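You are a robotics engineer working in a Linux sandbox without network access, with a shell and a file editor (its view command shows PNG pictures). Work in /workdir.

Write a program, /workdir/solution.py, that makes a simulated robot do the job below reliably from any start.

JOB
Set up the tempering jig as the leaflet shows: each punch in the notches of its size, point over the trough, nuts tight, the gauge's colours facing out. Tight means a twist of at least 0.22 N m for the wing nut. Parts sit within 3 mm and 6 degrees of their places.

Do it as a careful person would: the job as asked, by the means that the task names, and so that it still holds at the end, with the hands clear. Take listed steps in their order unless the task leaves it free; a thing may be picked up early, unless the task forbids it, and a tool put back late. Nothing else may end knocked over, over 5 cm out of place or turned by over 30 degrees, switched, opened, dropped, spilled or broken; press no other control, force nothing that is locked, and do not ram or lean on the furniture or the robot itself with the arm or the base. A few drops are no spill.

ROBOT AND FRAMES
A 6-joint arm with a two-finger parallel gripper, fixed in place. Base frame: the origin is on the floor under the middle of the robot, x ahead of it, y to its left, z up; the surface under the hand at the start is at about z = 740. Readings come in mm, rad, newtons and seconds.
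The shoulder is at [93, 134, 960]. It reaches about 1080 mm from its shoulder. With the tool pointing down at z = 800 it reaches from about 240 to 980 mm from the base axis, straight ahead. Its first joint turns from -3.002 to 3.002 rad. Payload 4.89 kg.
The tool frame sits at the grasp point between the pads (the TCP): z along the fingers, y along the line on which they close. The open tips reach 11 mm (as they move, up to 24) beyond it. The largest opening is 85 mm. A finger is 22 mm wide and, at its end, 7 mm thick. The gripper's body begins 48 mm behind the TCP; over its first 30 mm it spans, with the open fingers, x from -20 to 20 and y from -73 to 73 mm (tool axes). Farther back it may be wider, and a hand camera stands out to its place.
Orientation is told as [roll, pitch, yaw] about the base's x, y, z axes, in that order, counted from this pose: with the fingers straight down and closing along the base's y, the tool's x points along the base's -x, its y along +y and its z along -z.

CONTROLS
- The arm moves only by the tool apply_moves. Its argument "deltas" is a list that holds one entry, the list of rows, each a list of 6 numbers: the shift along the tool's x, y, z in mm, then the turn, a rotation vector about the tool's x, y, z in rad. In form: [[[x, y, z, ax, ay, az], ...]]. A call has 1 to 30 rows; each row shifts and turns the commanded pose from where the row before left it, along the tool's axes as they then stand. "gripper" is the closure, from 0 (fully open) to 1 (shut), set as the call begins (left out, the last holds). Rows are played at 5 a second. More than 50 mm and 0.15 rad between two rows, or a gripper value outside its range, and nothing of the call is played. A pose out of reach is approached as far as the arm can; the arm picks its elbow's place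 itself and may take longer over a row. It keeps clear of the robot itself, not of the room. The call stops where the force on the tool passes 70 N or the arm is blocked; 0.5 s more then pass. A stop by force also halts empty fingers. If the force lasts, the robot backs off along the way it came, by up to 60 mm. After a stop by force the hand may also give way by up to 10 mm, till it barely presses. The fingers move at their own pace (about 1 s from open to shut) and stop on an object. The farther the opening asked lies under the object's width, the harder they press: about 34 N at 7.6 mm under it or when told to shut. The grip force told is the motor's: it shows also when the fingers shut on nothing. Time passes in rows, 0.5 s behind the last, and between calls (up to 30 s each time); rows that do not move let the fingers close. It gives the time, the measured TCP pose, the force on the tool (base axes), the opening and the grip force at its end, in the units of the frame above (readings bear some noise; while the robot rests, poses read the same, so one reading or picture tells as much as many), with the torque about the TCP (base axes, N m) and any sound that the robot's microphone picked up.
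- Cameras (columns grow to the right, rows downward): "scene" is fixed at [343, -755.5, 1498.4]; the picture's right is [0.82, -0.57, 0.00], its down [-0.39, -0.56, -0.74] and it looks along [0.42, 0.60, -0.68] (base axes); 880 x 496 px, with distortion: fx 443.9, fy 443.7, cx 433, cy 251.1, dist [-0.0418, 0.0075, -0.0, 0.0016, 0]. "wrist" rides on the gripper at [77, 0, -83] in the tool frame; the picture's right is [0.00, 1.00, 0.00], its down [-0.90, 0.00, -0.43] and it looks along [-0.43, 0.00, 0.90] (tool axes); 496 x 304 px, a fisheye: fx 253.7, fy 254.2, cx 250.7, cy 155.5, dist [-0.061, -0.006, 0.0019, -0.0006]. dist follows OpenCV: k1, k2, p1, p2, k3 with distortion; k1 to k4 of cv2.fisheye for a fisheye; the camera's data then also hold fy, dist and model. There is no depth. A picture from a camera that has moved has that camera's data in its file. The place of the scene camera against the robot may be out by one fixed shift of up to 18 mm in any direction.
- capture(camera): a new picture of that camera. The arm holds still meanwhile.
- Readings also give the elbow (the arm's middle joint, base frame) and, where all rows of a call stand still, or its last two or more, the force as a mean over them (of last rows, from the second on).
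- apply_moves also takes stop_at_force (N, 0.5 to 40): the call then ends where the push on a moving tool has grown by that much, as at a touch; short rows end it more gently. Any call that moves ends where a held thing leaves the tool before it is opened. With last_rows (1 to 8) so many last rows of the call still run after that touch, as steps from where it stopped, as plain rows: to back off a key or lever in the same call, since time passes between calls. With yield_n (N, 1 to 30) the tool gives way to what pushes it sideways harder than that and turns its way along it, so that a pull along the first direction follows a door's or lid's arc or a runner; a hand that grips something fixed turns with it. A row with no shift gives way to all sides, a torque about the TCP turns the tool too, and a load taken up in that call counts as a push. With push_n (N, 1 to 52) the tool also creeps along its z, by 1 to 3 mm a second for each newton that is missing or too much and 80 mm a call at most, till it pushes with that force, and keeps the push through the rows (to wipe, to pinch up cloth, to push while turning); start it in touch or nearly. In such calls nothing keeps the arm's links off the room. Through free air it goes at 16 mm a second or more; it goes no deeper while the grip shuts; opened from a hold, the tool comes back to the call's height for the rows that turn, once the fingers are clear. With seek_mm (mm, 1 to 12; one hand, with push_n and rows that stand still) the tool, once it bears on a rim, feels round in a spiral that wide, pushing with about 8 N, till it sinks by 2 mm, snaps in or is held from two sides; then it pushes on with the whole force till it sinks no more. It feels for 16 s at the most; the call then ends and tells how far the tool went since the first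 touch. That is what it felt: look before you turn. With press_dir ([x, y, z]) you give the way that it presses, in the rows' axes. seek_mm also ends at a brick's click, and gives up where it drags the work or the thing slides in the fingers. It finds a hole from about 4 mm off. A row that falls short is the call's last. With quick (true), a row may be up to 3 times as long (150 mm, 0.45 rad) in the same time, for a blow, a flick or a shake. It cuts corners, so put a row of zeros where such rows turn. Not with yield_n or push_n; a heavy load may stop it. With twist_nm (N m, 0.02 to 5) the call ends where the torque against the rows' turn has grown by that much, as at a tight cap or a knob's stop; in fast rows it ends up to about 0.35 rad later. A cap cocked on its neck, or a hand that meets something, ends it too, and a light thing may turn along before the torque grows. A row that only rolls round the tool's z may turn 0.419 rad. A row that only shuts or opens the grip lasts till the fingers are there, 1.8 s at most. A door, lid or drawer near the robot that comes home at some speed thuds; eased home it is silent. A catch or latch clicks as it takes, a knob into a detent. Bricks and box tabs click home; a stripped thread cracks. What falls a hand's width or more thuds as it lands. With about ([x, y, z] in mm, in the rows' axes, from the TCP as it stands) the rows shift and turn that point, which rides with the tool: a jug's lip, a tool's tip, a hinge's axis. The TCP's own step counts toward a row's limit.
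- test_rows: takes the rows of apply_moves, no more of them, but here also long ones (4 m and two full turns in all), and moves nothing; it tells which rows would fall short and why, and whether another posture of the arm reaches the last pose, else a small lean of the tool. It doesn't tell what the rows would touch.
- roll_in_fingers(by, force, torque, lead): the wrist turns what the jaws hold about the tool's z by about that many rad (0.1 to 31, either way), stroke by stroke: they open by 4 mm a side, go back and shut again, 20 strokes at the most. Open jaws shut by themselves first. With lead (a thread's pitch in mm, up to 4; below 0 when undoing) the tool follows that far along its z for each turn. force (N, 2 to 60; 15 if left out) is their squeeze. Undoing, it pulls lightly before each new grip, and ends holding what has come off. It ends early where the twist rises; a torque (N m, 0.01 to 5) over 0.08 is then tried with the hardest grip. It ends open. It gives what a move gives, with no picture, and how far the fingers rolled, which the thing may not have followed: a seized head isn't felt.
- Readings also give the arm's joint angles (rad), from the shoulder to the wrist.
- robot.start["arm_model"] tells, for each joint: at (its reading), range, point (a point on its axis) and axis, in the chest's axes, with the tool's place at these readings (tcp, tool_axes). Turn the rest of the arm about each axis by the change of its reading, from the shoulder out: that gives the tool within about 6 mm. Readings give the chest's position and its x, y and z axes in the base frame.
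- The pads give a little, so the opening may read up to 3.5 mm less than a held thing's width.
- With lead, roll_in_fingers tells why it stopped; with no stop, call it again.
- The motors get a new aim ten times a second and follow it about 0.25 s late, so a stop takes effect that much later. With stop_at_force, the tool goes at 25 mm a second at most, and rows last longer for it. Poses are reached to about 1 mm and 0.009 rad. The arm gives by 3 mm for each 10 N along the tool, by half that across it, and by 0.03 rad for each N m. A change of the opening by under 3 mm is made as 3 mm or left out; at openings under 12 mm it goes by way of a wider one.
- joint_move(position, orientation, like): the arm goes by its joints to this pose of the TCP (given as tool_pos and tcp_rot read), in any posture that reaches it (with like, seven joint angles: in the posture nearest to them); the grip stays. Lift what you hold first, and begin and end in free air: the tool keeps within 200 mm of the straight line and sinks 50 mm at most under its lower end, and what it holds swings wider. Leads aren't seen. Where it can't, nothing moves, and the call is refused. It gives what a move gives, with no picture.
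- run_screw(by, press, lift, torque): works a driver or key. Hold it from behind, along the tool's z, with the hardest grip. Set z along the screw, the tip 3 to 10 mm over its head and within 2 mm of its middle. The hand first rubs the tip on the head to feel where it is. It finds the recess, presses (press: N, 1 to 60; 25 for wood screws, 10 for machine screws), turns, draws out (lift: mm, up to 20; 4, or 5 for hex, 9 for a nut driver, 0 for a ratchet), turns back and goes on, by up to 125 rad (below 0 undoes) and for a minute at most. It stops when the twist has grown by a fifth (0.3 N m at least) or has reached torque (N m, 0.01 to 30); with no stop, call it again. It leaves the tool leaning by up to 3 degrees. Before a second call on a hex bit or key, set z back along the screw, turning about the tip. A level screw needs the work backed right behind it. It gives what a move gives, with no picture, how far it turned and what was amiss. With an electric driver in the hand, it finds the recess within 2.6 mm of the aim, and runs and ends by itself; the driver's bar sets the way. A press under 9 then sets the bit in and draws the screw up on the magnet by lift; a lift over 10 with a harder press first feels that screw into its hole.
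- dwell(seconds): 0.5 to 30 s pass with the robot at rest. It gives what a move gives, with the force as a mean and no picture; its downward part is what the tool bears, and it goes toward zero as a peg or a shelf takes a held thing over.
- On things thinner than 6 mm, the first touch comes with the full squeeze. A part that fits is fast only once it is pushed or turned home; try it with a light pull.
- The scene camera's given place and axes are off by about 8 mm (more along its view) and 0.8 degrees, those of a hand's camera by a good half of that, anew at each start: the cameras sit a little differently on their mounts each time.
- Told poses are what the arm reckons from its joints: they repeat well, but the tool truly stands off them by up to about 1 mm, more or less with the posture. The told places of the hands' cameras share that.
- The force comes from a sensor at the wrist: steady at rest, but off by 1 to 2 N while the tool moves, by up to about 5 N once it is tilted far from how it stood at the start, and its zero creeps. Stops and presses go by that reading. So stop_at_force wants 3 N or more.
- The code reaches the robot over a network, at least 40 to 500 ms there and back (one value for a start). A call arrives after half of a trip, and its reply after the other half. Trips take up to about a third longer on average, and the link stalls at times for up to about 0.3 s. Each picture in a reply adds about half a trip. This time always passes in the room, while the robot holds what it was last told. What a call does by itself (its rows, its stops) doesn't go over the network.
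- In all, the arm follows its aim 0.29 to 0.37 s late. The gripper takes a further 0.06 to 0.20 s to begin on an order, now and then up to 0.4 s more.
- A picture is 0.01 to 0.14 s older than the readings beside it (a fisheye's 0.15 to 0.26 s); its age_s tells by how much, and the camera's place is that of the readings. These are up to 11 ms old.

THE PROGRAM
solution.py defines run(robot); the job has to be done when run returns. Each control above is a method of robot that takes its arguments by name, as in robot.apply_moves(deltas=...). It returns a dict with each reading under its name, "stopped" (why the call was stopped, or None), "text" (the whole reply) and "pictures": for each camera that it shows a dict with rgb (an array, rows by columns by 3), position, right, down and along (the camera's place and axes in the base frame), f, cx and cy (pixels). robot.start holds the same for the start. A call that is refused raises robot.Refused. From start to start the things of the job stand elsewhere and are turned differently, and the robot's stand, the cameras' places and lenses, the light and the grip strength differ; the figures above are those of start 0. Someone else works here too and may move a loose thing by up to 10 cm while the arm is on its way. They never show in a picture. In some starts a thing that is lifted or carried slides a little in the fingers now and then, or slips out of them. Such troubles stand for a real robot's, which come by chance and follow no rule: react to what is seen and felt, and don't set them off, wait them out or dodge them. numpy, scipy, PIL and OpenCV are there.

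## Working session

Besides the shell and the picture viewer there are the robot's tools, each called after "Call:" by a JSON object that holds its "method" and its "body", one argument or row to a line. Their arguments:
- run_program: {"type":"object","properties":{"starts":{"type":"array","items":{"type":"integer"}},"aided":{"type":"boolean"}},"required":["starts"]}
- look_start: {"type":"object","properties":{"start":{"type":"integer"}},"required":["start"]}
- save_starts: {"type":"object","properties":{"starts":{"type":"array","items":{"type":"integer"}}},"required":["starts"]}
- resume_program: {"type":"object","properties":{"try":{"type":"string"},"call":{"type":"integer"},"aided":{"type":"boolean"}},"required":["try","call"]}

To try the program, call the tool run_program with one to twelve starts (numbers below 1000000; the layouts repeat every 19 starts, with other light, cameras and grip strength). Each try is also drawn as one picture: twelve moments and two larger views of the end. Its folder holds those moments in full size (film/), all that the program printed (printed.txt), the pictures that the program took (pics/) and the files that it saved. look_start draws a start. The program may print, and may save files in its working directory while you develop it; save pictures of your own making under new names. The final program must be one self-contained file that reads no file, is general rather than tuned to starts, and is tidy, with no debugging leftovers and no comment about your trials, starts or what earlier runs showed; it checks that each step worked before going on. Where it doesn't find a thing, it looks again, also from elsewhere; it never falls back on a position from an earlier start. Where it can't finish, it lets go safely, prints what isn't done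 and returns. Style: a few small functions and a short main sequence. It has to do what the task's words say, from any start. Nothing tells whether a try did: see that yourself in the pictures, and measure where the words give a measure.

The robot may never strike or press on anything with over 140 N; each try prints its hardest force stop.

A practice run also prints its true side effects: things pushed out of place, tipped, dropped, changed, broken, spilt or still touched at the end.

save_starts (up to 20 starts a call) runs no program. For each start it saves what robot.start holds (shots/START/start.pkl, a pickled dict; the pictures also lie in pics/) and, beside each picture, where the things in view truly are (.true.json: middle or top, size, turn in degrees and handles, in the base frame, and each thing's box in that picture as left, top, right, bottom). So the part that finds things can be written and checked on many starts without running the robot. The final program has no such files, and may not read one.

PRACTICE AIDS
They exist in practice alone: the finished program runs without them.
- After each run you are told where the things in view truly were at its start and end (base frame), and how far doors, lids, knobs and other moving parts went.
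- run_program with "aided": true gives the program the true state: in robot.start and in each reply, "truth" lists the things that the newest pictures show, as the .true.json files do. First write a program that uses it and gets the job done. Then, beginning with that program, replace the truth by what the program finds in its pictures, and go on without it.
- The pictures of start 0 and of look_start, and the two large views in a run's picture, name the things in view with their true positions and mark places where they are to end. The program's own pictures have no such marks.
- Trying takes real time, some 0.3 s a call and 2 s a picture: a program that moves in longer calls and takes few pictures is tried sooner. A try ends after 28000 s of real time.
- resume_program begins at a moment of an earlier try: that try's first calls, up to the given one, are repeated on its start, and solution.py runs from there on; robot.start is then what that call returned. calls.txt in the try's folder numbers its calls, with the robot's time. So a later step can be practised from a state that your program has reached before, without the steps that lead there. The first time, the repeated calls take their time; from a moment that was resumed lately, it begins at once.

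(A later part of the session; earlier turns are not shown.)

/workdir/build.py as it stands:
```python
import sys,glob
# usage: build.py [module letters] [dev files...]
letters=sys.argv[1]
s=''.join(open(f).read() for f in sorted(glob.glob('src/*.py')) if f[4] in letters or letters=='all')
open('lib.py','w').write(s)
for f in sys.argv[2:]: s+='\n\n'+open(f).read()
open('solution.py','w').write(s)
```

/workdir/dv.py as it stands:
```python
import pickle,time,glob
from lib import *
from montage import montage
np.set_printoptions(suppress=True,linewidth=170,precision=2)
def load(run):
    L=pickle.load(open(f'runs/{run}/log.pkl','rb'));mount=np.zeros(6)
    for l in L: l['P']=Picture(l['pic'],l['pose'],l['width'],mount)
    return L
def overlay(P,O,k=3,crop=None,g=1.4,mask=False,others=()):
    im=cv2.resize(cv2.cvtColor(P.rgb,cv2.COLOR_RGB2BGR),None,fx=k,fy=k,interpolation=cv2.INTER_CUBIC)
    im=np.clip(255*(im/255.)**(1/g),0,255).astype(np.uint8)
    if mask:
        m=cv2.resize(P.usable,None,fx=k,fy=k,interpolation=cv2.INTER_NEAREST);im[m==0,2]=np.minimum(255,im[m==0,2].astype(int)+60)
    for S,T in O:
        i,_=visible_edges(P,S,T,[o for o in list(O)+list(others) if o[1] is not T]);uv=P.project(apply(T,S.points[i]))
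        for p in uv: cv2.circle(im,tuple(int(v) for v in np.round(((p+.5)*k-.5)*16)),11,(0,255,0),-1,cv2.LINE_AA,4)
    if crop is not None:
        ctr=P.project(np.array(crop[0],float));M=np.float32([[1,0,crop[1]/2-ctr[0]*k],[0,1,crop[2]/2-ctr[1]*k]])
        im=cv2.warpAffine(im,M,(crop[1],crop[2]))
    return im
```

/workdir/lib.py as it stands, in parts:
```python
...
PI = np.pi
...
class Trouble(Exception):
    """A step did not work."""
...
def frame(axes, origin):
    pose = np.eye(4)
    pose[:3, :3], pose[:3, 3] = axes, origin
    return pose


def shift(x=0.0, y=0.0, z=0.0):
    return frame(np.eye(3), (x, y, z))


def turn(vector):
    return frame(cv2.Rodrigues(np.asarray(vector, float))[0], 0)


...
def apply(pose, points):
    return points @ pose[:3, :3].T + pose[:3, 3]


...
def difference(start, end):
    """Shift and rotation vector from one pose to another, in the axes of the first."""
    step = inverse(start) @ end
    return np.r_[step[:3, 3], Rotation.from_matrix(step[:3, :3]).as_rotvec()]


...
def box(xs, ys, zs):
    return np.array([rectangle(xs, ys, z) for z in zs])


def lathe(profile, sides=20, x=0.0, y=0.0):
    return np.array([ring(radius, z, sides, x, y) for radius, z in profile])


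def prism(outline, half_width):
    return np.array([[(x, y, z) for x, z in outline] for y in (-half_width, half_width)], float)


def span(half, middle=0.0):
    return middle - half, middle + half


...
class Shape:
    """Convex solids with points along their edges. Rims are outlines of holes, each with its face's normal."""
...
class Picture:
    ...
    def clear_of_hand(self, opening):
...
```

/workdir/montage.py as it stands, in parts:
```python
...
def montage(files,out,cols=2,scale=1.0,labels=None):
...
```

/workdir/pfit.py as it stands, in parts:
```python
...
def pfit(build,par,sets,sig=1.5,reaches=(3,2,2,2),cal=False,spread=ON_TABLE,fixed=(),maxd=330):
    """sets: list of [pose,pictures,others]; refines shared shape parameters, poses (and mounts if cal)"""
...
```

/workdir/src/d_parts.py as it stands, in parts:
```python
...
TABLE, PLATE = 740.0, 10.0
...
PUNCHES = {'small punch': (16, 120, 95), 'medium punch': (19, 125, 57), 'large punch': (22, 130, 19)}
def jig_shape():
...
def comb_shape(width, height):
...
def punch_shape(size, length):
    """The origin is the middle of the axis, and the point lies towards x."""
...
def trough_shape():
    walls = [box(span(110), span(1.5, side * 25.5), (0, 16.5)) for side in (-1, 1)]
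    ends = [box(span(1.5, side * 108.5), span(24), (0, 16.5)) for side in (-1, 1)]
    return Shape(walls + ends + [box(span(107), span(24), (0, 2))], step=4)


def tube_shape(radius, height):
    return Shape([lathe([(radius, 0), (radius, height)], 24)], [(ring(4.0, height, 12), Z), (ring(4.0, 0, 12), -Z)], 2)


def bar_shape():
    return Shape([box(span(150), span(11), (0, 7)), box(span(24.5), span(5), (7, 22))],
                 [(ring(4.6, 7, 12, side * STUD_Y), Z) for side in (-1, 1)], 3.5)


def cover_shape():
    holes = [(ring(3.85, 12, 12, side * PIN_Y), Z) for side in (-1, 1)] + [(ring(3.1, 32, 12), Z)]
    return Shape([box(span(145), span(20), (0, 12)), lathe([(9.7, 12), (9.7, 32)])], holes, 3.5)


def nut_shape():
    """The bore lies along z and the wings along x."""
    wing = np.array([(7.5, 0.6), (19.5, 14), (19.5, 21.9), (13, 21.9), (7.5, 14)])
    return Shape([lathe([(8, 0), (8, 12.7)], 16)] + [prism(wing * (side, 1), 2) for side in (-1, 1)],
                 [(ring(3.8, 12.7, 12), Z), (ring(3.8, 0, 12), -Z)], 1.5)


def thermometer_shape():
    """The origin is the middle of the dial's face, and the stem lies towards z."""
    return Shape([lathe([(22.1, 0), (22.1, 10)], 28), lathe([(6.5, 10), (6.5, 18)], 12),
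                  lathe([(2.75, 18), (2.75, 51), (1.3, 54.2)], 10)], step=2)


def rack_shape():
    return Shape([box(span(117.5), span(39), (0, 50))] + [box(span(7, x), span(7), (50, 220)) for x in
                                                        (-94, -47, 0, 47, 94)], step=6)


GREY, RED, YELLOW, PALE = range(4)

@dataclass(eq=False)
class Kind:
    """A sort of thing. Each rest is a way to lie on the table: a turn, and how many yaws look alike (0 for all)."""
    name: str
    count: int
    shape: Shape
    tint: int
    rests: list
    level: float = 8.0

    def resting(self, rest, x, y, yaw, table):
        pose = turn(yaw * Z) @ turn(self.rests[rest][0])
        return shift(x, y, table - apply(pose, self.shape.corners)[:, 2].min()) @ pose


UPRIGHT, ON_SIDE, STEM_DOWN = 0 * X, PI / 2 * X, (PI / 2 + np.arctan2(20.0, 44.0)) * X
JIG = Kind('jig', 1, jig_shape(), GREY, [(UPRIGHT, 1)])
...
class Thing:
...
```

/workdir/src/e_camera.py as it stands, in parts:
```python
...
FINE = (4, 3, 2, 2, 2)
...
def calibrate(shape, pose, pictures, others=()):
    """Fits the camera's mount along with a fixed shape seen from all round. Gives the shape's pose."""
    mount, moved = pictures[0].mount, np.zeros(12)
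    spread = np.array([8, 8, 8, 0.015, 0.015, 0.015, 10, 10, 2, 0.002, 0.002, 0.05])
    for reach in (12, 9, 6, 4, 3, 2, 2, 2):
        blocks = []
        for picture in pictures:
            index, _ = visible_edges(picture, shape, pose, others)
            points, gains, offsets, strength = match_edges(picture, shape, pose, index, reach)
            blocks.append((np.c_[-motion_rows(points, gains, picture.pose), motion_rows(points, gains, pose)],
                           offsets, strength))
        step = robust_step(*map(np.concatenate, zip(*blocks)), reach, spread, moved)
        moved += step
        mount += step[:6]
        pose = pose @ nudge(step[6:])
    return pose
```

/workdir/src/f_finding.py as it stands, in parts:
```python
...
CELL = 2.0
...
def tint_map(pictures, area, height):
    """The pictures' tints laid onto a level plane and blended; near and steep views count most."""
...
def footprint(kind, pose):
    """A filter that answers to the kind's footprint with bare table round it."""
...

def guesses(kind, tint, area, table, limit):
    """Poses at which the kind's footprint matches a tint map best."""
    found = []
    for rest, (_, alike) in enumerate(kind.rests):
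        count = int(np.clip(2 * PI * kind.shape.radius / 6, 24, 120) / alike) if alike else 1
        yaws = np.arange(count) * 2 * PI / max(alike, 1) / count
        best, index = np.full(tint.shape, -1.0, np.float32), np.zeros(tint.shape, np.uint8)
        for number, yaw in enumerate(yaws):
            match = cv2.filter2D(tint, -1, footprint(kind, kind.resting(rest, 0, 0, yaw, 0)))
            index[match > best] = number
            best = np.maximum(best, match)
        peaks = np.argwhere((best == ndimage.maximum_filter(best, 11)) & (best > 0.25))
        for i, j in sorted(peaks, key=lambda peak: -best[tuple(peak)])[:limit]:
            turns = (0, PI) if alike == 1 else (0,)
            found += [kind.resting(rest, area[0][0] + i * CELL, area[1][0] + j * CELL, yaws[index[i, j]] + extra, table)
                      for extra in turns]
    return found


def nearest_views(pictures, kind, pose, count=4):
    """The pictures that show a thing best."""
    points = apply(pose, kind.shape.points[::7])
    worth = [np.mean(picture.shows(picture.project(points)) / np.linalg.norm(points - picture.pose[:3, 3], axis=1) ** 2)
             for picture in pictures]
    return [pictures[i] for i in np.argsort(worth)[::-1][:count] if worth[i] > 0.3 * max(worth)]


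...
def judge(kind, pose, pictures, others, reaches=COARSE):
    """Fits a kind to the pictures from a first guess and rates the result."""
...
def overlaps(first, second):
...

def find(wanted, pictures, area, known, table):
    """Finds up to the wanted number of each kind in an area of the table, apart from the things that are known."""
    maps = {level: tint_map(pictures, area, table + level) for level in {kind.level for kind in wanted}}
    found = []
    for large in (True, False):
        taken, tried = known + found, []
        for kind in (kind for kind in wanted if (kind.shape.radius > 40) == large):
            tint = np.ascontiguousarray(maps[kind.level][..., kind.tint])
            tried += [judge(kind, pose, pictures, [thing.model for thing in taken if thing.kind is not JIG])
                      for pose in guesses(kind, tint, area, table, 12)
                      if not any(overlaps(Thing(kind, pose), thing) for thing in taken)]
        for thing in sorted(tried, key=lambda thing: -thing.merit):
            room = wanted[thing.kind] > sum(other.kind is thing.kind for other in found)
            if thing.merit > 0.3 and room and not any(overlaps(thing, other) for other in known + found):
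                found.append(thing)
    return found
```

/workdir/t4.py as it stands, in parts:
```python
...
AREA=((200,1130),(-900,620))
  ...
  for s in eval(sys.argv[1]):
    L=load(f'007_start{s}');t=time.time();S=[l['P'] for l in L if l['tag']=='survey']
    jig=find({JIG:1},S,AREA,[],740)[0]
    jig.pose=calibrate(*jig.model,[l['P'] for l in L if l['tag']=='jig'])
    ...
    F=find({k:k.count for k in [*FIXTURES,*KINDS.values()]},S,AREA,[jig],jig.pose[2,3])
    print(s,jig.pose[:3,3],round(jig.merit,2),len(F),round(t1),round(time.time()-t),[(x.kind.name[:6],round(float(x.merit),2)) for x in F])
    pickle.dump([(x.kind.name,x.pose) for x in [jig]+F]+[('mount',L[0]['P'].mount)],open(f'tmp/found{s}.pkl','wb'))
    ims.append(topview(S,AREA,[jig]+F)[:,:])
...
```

View /workdir/tmp/a.png

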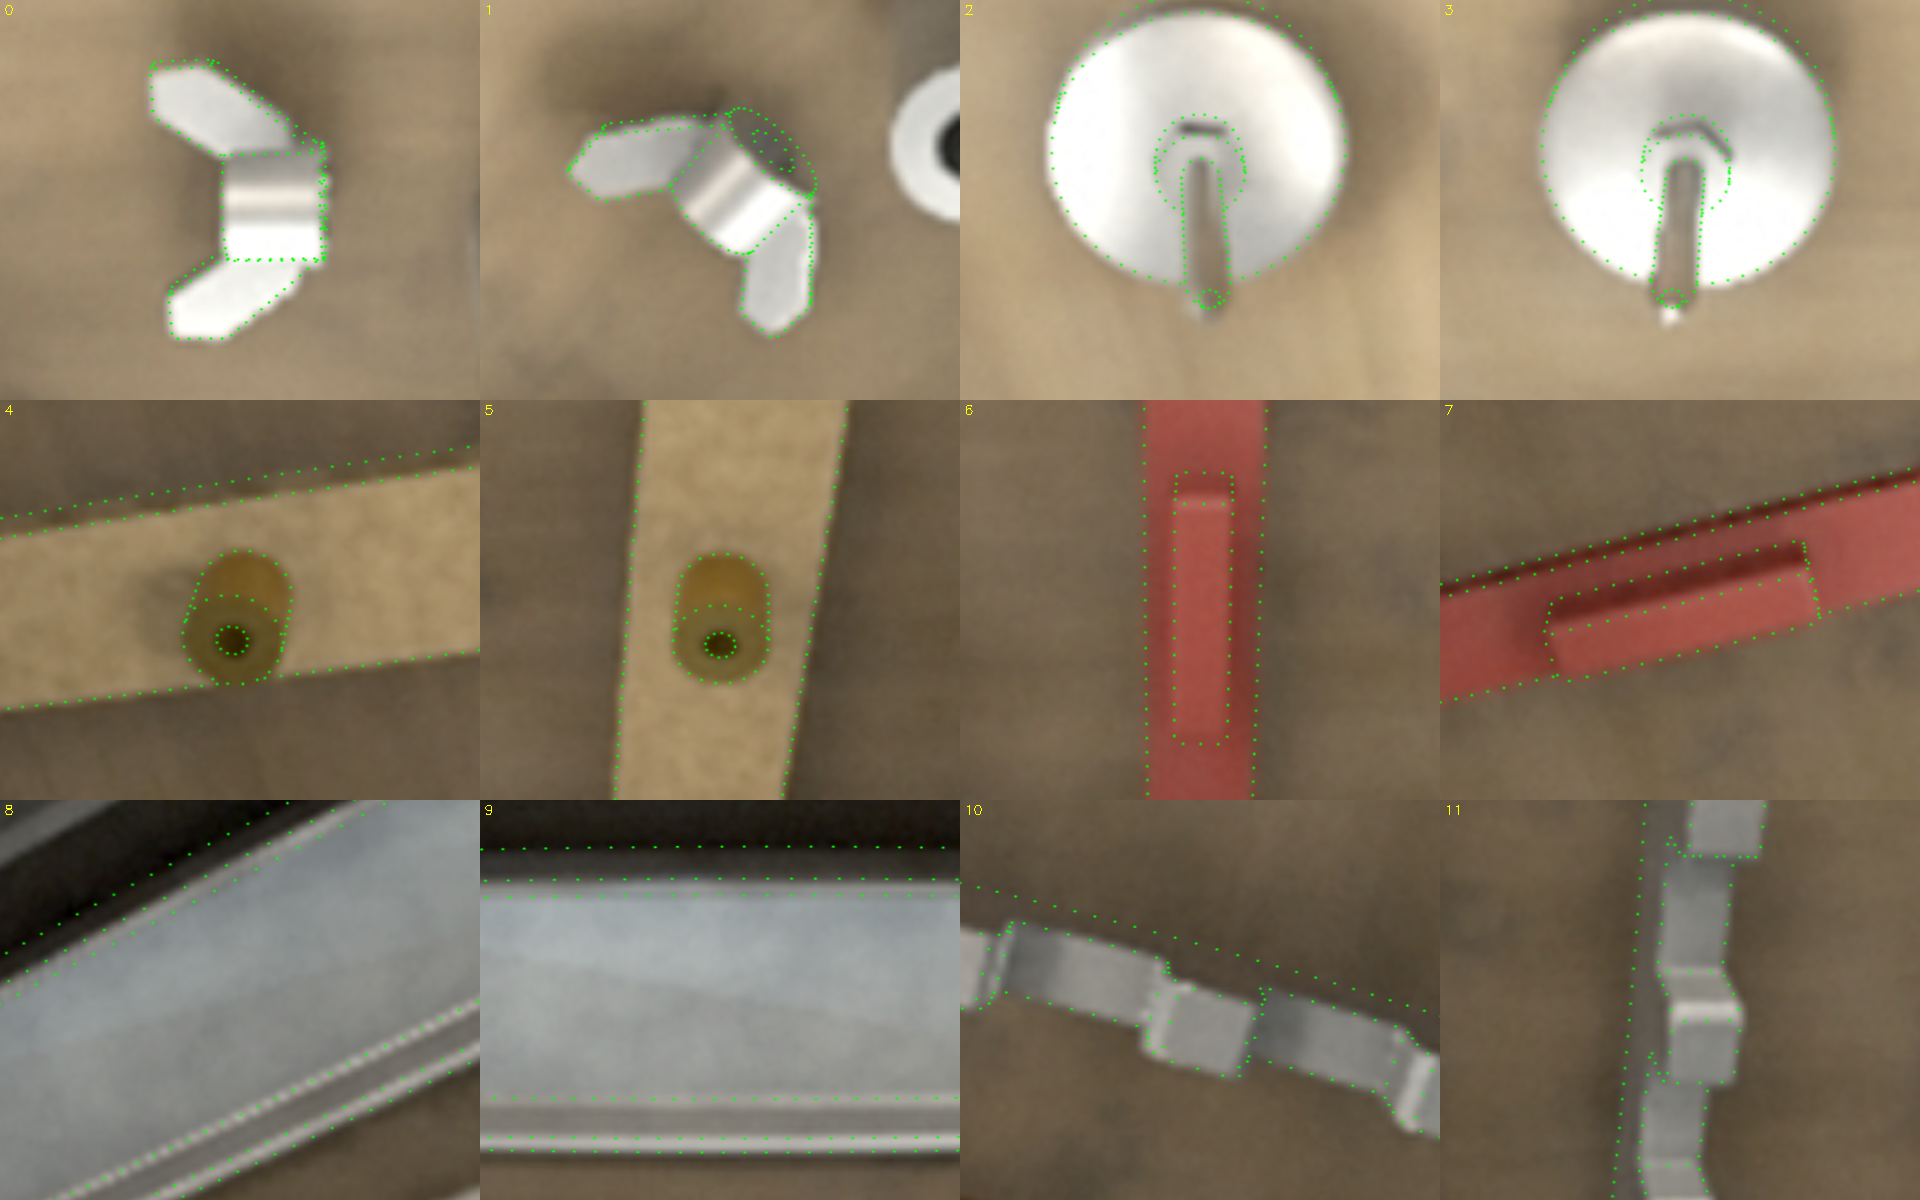

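```bash
cd /workdir; python - <<'E'
import re
s=open('src/d_parts.py').read()
s=s.replace("wing = np.array([(7.5, 0.6), (19.5, 14), (19.5, 21.9), (13, 21.9), (7.5, 14)])","wing = np.array([(7.3, 3), (19.5, 14.5), (19.5, 21.5), (13.2, 21.9), (7.3, 13.3)])").replace("prism(wing * (side, 1), 2)","prism(wing * (side, 1), 1.3)").replace("lathe([(8, 0), (8, 12.7)], 16)","lathe([(7.8, 0), (7.8, 12.7)], 16)")
s=s.replace("box(span(24.5), span(5), (7, 22))","box(span(24.3), span(5.3), (7, 21))").replace("(2.75, 51), (1.3, 54.2)","(2.75, 53), (1.0, 57)")
s=s.replace("box(span(117.5), span(39), (0, 50))","box(span(125), span(36), (0, 45))")
s=s.replace('''Each rest is a way to lie on the table: a turn, and how many yaws look alike (0 for all)."""''','''A rest is a way to lie on the table: a turn, how many yaws look alike (0 for all), and the
    height at which its outline shows best."""''').replace("    level: float = 8.0\n","")
i=s.index("UPRIGHT, ON_SIDE");j=s.index("@dataclass(eq=False)\nclass Thing")
s=s[:i]+'''UPRIGHT, ON_SIDE, STEM_DOWN = 0 * X, PI / 2 * X, (PI / 2 + np.arctan2(21.0, 47.0)) * X
JIG = Kind('jig', 1, jig_shape(), GREY, [(UPRIGHT, 1, 8)])
FIXTURES = [Kind('rack', 1, rack_shape(), PALE, [(UPRIGHT, 2, 40)]),
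            Kind('block', 1, Shape([box(span(30), span(30), (0, 45))]), PALE, [(UPRIGHT, 4, 40)])]
KINDS = {kind.name: kind for kind in (
    Kind('trough', 1, trough_shape(), GREY, [(UPRIGHT, 2, 8)]),
    Kind('cover', 1, cover_shape(), PALE, [(UPRIGHT, 2, 8)]),
    Kind('bar', 1, bar_shape(), RED, [(UPRIGHT, 2, 8)]),
    Kind('copper comb', 1, comb_shape(20, 19), RED, [(UPRIGHT, 2, 8)]),
    Kind('brick', 1, Shape([box(span(115), span(10), (0, 16))], step=3.5), GREY, [(UPRIGHT, 2, 8)]),
    Kind('steel comb', 1, comb_shape(11, 35), GREY, [(UPRIGHT, 2, 24)]),
    Kind('gauge', 1, Shape([box(span(60), span(6), (0, 27.5))]), GREY, [(UPRIGHT, 2, 24)]),
    *(Kind(name, 2, punch_shape(size, length), GREY, [(UPRIGHT, 1, 8)]) for name, (size, length, _) in PUNCHES.items()),
    Kind('thermometer', 1, thermometer_shape(), GREY, [(UPRIGHT, 0, 8), (STEM_DOWN, 1, 24)]),
    Kind('nut', 2, nut_shape(), GREY, [(UPRIGHT, 2, 8), (ON_SIDE, 1, 8)]),
    Kind('sleeve', 2, tube_shape(9, 43), GREY, [(UPRIGHT, 0, 40)]),
    Kind('collar', 2, tube_shape(11.5, 9), YELLOW, [(UPRIGHT, 0, 8)]))}


'''+s[j:]
open('src/d_parts.py','w').write(s)
s=open('src/f_finding.py').read()
i=s.index("def guesses");j=s.index("def nearest_views")
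s=s[:i]+'''def guesses(kind, maps, area, taken, table):
    """Poses at which the kind's footprint matches the tint maps best, apart from those on things already taken."""
    found = []
    for rest, (_, alike, level) in enumerate(kind.rests):
        tint = np.ascontiguousarray(maps[level][..., kind.tint])
        count = int(np.clip(PI * kind.shape.radius / 3, 24, 120) / alike) if alike else 1
        yaws = np.arange(count) * 2 * PI / max(alike, 1) / count
        best, index = np.full(tint.shape, -1.0, np.float32), np.zeros(tint.shape, np.uint8)
        for number, yaw in enumerate(yaws):
            match = cv2.filter2D(tint, -1, footprint(kind, kind.resting(rest, 0, 0, yaw, 0)))
            index[match > best] = number
            best = np.maximum(best, match)
        peaks = np.argwhere((best == ndimage.maximum_filter(best, 9)) & (best > 0.25))
        poses = (kind.resting(rest, area[0][0] + i * CELL, area[1][0] + j * CELL, yaws[index[i, j]], table)
                 for i, j in sorted(peaks, key=lambda peak: -best[tuple(peak)]))
        free = (pose for pose in poses if not any(overlaps(Thing(kind, pose), thing) for thing in taken))
        for pose in itertools.islice(free, 10):
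            found += [pose, frame(np.diag([-1, -1, 1]) @ pose[:3, :3], pose[:3, 3])][:2 if alike == 1 else 1]
    return found


'''+s[j:]
i=s.index("def find(")
s=s[:i]+'''def find(wanted, pictures, area, known, table):
    """Finds up to the wanted number of each kind in an area of the table, apart from the things that are known."""
    levels = {level for kind in wanted for _, _, level in kind.rests}
    maps = {level: tint_map(pictures, area, table + level) for level in levels}
    found = []
    for low, high in ((100, 1000), (37, 100), (0, 37)):
        taken, tried = known + found, []
        for kind in (kind for kind in wanted if low < kind.shape.radius <= high):
            others = [thing.model for thing in taken if thing.kind is not JIG]
            tried += [judge(kind, pose, pictures, others) for pose in guesses(kind, maps, area, taken, table)]
        for thing in sorted(tried, key=lambda thing: -thing.merit):
            room = wanted[thing.kind] > sum(other.kind is thing.kind for other in found)
            if thing.merit > 0.3 and room and not any(overlaps(thing, other) for other in known + found):
                found.append(thing)
    return found


def find_jig(pictures, area):
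    """Finds the jig before the camera's mount is known, and corrects the mount roughly."""
    mount, tried = pictures[0].mount, []
    for pose in guesses(JIG, {8: tint_map(pictures, area, TABLE + 8)}, area, [], TABLE)[:6]:
        views = nearest_views(pictures, JIG, pose, 8)
        mount[:] = 0
        pose = calibrate(JIG.shape, pose, views)
        tried.append((judge(JIG, pose, views, (), FINE), mount.copy()))
    if not tried or max(jig.merit for jig, _ in tried) < 0.25:
        raise Trouble('the jig is not in sight')
    jig, mount[:] = max(tried, key=lambda attempt: attempt[0].merit)
    return jig
'''
open('src/f_finding.py','w').write(s)
s=open('src/e_camera.py').read()
s=s.replace("for reach in (12, 9, 6, 4, 3, 2, 2, 2):","for reach in (10, 8, 6, 6, 4, 4, 3, 3, 2, 2):")
open('src/e_camera.py','w').write(s)
s=open('t4.py').read()
s=s.replace("jig=find({JIG:1},S,AREA,[],740)[0]","jig=find_jig(S,AREA);print(jig.pose[:3,3],S[0].mount*[1,1,1,1e3,1e3,1e3])")
s=s.replace("len(F),round(t1),round(time.time()-t),[(x.kind.name[:6],round(float(x.merit),2)) for x in F])","len(F),round(t1),round(time.time()-t),S[0].mount*[1,1,1,1e3,1e3,1e3])")
open('t4.py','w').write(s)
E
python build.py abcdef; python t4.py "range(6)"
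```

```text
[696.33 -52.74 740.54] [ 4.92 -1.31  2.72  6.28  4.73  3.3 ]
0 [696.28 -54.74 740.59] 0.56 21 5 21 [ 2.36 -2.05  3.13  3.57  4.64  7.  ]
[ 694.78 -105.27  740.04] [ 0.08  6.15  0.13 -3.11 -0.98 -1.09]
1 [ 694.39 -105.1   740.84] 0.46 21 5 21 [-0.38  5.76 -0.17 -3.19 -1.75  0.54]
[594.89  -5.13 740.92] [-5.02  2.14  4.57 -5.81 -1.13 -7.77]
2 [595.15  -4.66 740.79] 0.48 21 5 22 [-5.5   1.99  4.87 -5.92  0.18 -7.23]
[ 695.78 -105.03  740.51] [-0.72  1.09  1.82 -0.55 -2.59  4.22]
3 [ 695.46 -104.93  740.81] 0.64 21 5 21 [-1.25  0.87  1.67 -1.27 -1.32  4.3 ]
[ 644.81 -206.34  740.92] [ 2.74  0.5   3.55 -6.48  1.11  0.48]
4 [ 644.62 -205.63  741.25] 0.57 21 5 21 [ 2.49  0.5   3.39 -5.14  3.1  -0.38]
[ 696.32 -154.87  739.48] [-2.86  3.21 -5.99 -9.2   3.71 -1.83]
5 [ 695.62 -155.14  740.87] 0.48 21 5 23 [-4.48  3.34 -7.1  -8.14  5.75 -2.83]
```

View /workdir/tmp/a.png

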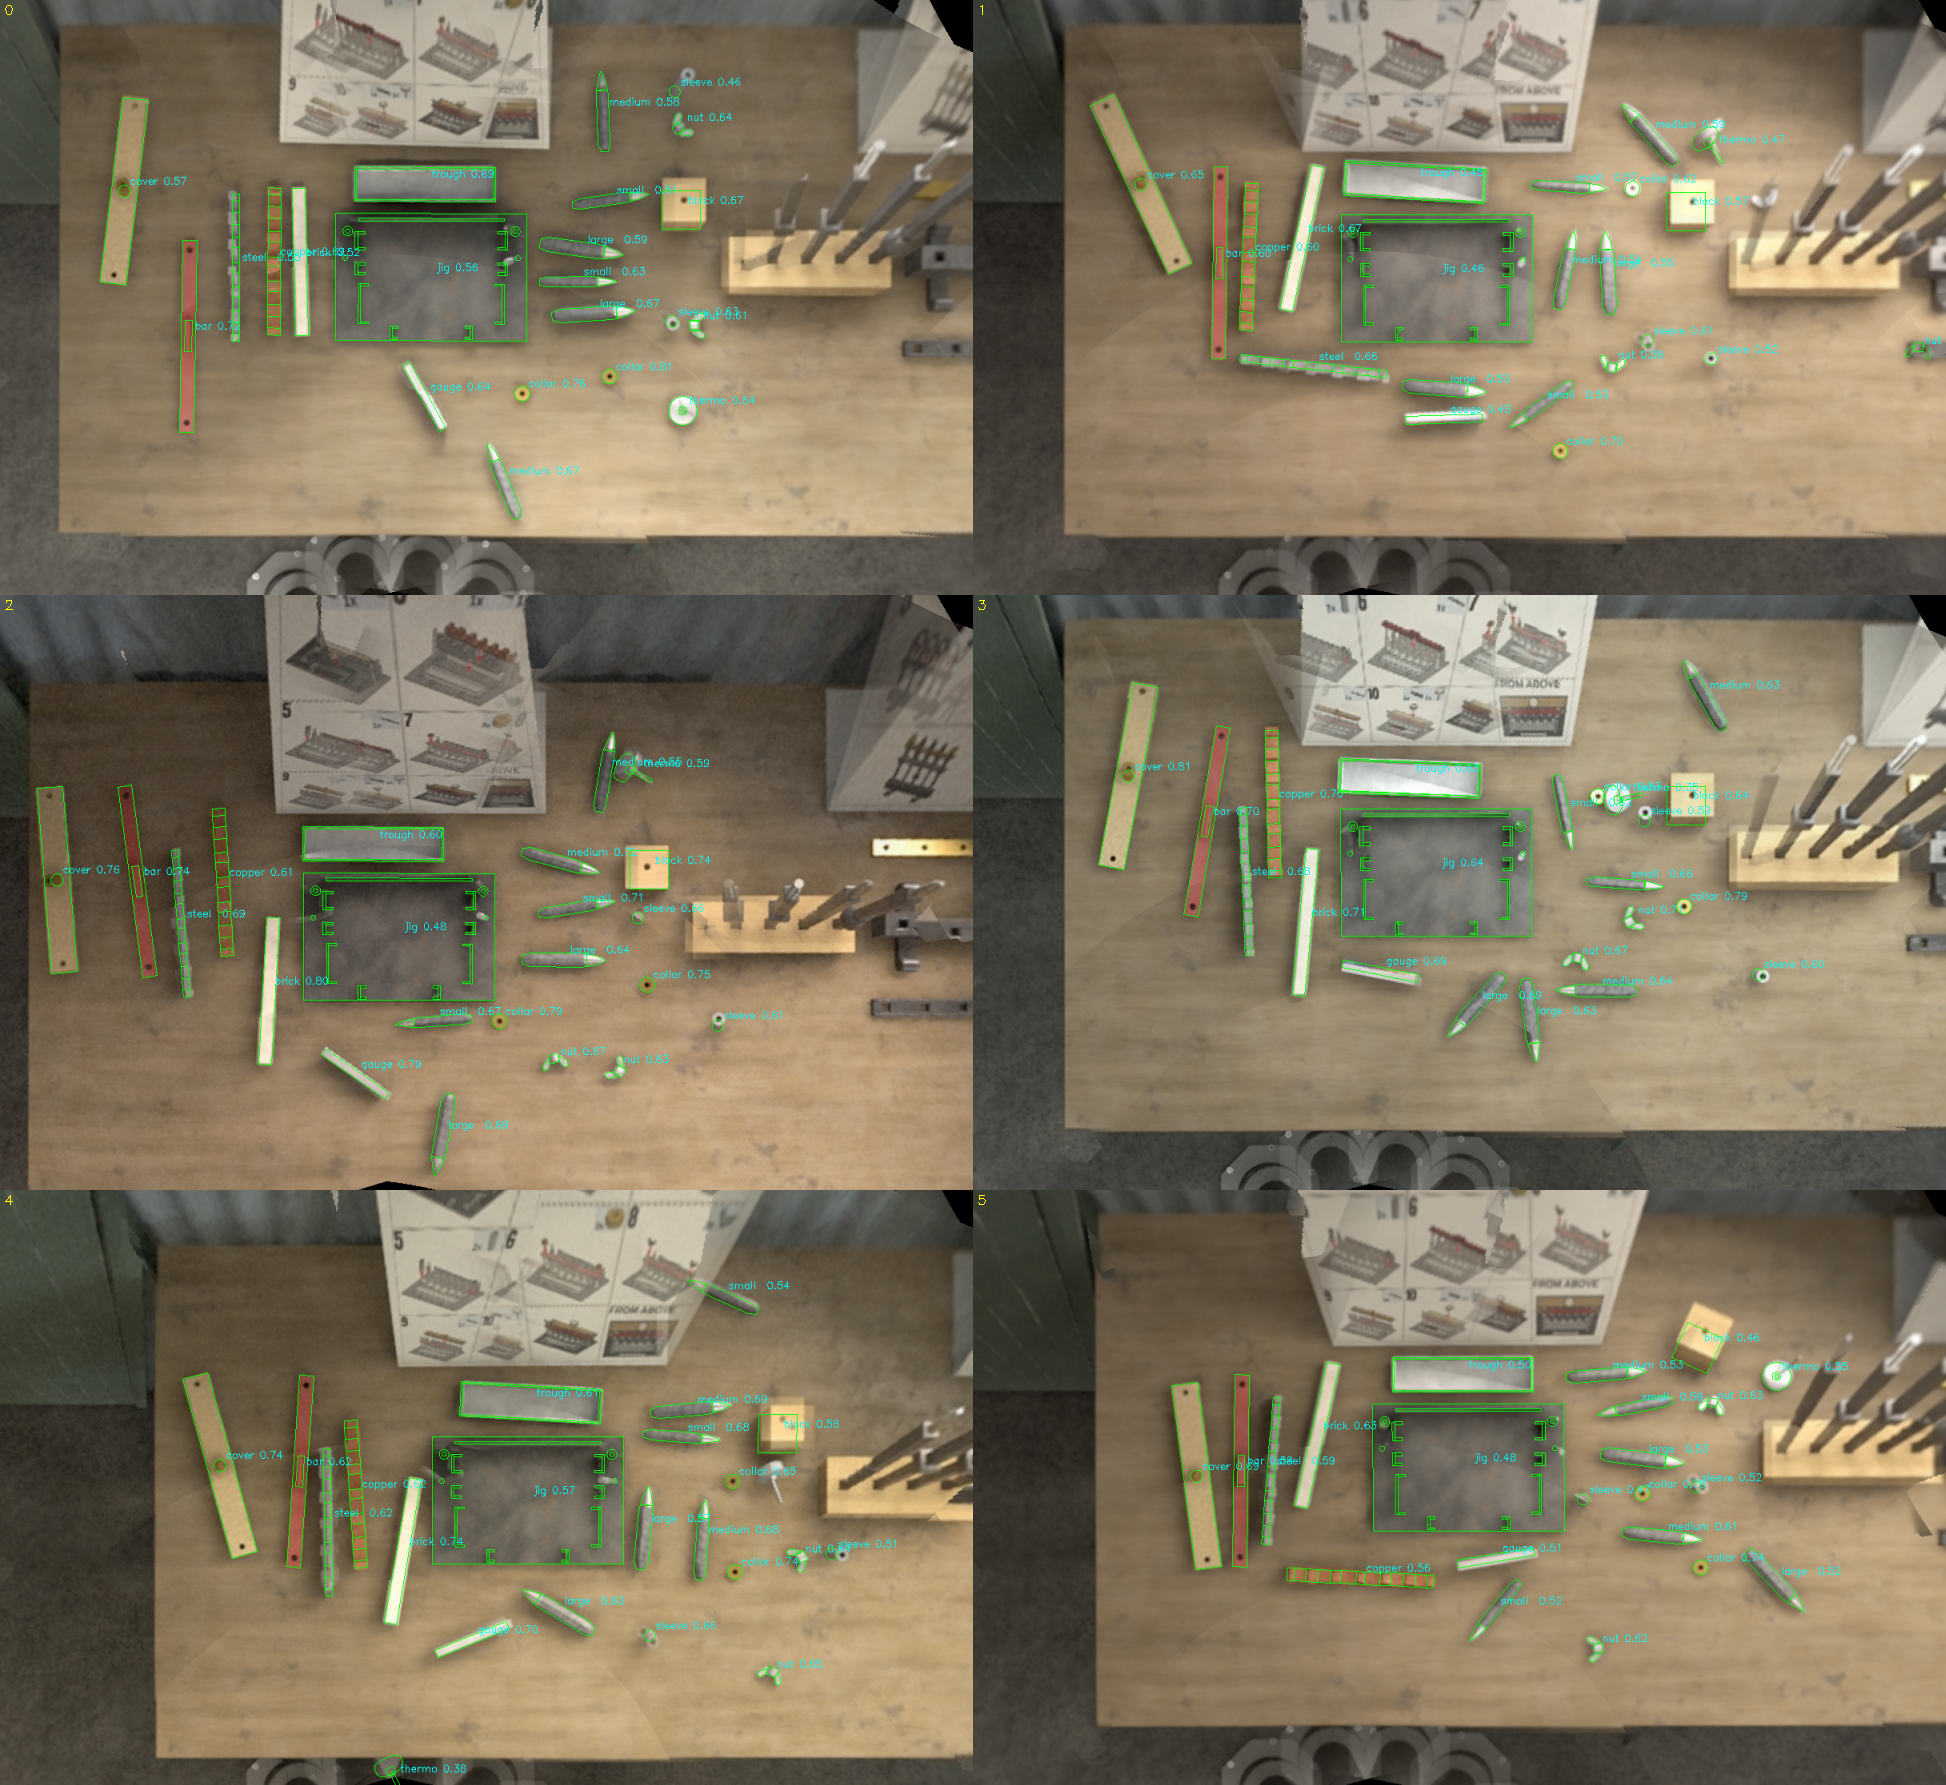

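```bash
cd /workdir; cat > t6.py <<'E'
from pfit import *
K={k.name:k for k in [JIG,*FIXTURES,*KINDS.values()]}
D={}
for s in range(6):
    L=load(f'007_start{s}');F=pickle.load(open(f'tmp/found{s}.pkl','rb'));L[0]['P'].mount[:]=F[-1][1]
    for l in L:l['P'].usable=l['P'].clear_of_hand(l['width'])
    D[s]=([l['P'] for l in L],F[:-1])
sp=(15,15,.1,1e-4,1e-4,.2)
sets=[[T,nearest_views(D[s][0],K['block'],T,5),()] for s in D for n,T in D[s][1] if n=='block']
pfit(lambda p:Shape([box(span(p['l']),span(p['l']),(0,p['h']))]),dict(l=30,h=45),sets,sig=5,reaches=(5,4,3,2,2),spread=sp,maxd=600)
sets=[]
for s in D:
    T=D[s][1][0][1]@shift(12,-585,0)@turn(PI/2*Z);sets.append([T,nearest_views(D[s][0],K['rack'],T,4),()])
bx=lambda p:Shape([box(span(p['l']),span(p['w']),(0,p['h']))],step=4)
p=pfit(bx,dict(l=125,w=36,h=45),sets,sig=8,reaches=(10,8,6,5,4,3,2,2),spread=sp,maxd=600)
for s,x in zip(D,sets): print(difference(D[s][1][0][1],x[0]))
rk=Shape([bx(p).solids[0]]+[box(span(7,x),span(7),(p['h'],220)) for x in(-96,-48,0,48,96)],step=4)
ims=[overlay(P,[(rk,sets[s][0])],2.5,(apply(sets[s][0],rk.middle),640,560)) for s in(0,3) for P in sets[s][1][:3]]
th=[]
for s in (1,2):
    T=[T for n,T in D[s][1] if n=='thermometer'][0];th+=[overlay(P,[(K['thermometer'].shape,T)],7,(apply(T,K['thermometer'].shape.middle),640,560)) for P in nearest_views(D[s][0],K['thermometer'],T,2)]
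T=shift(685,-600,750);th+=[overlay(P,[],7,(T[:3,3],640,560)) for P in nearest_views(D[4][0],K['thermometer'],T,2)]
montage(ims+th,'tmp/a.png',3)
E
python t6.py
```

```text
n 5645 med 0.251 {'l': 30.21, 'h': 45.45}
n 3197 med 0.228 {'l': 128.66, 'w': 40.44, 'h': 39.14}
[  15.08 -583.75   -0.01   -0.      0.      1.57]
[  15.04 -583.61    0.01    0.     -0.      1.57]
[  15.25 -583.5     0.     -0.     -0.      1.57]
[  15.27 -583.77    0.      0.     -0.      1.57]
[  14.22 -583.67   -0.     -0.     -0.      1.57]
[  13.95 -583.59    0.     -0.     -0.      1.57]
```

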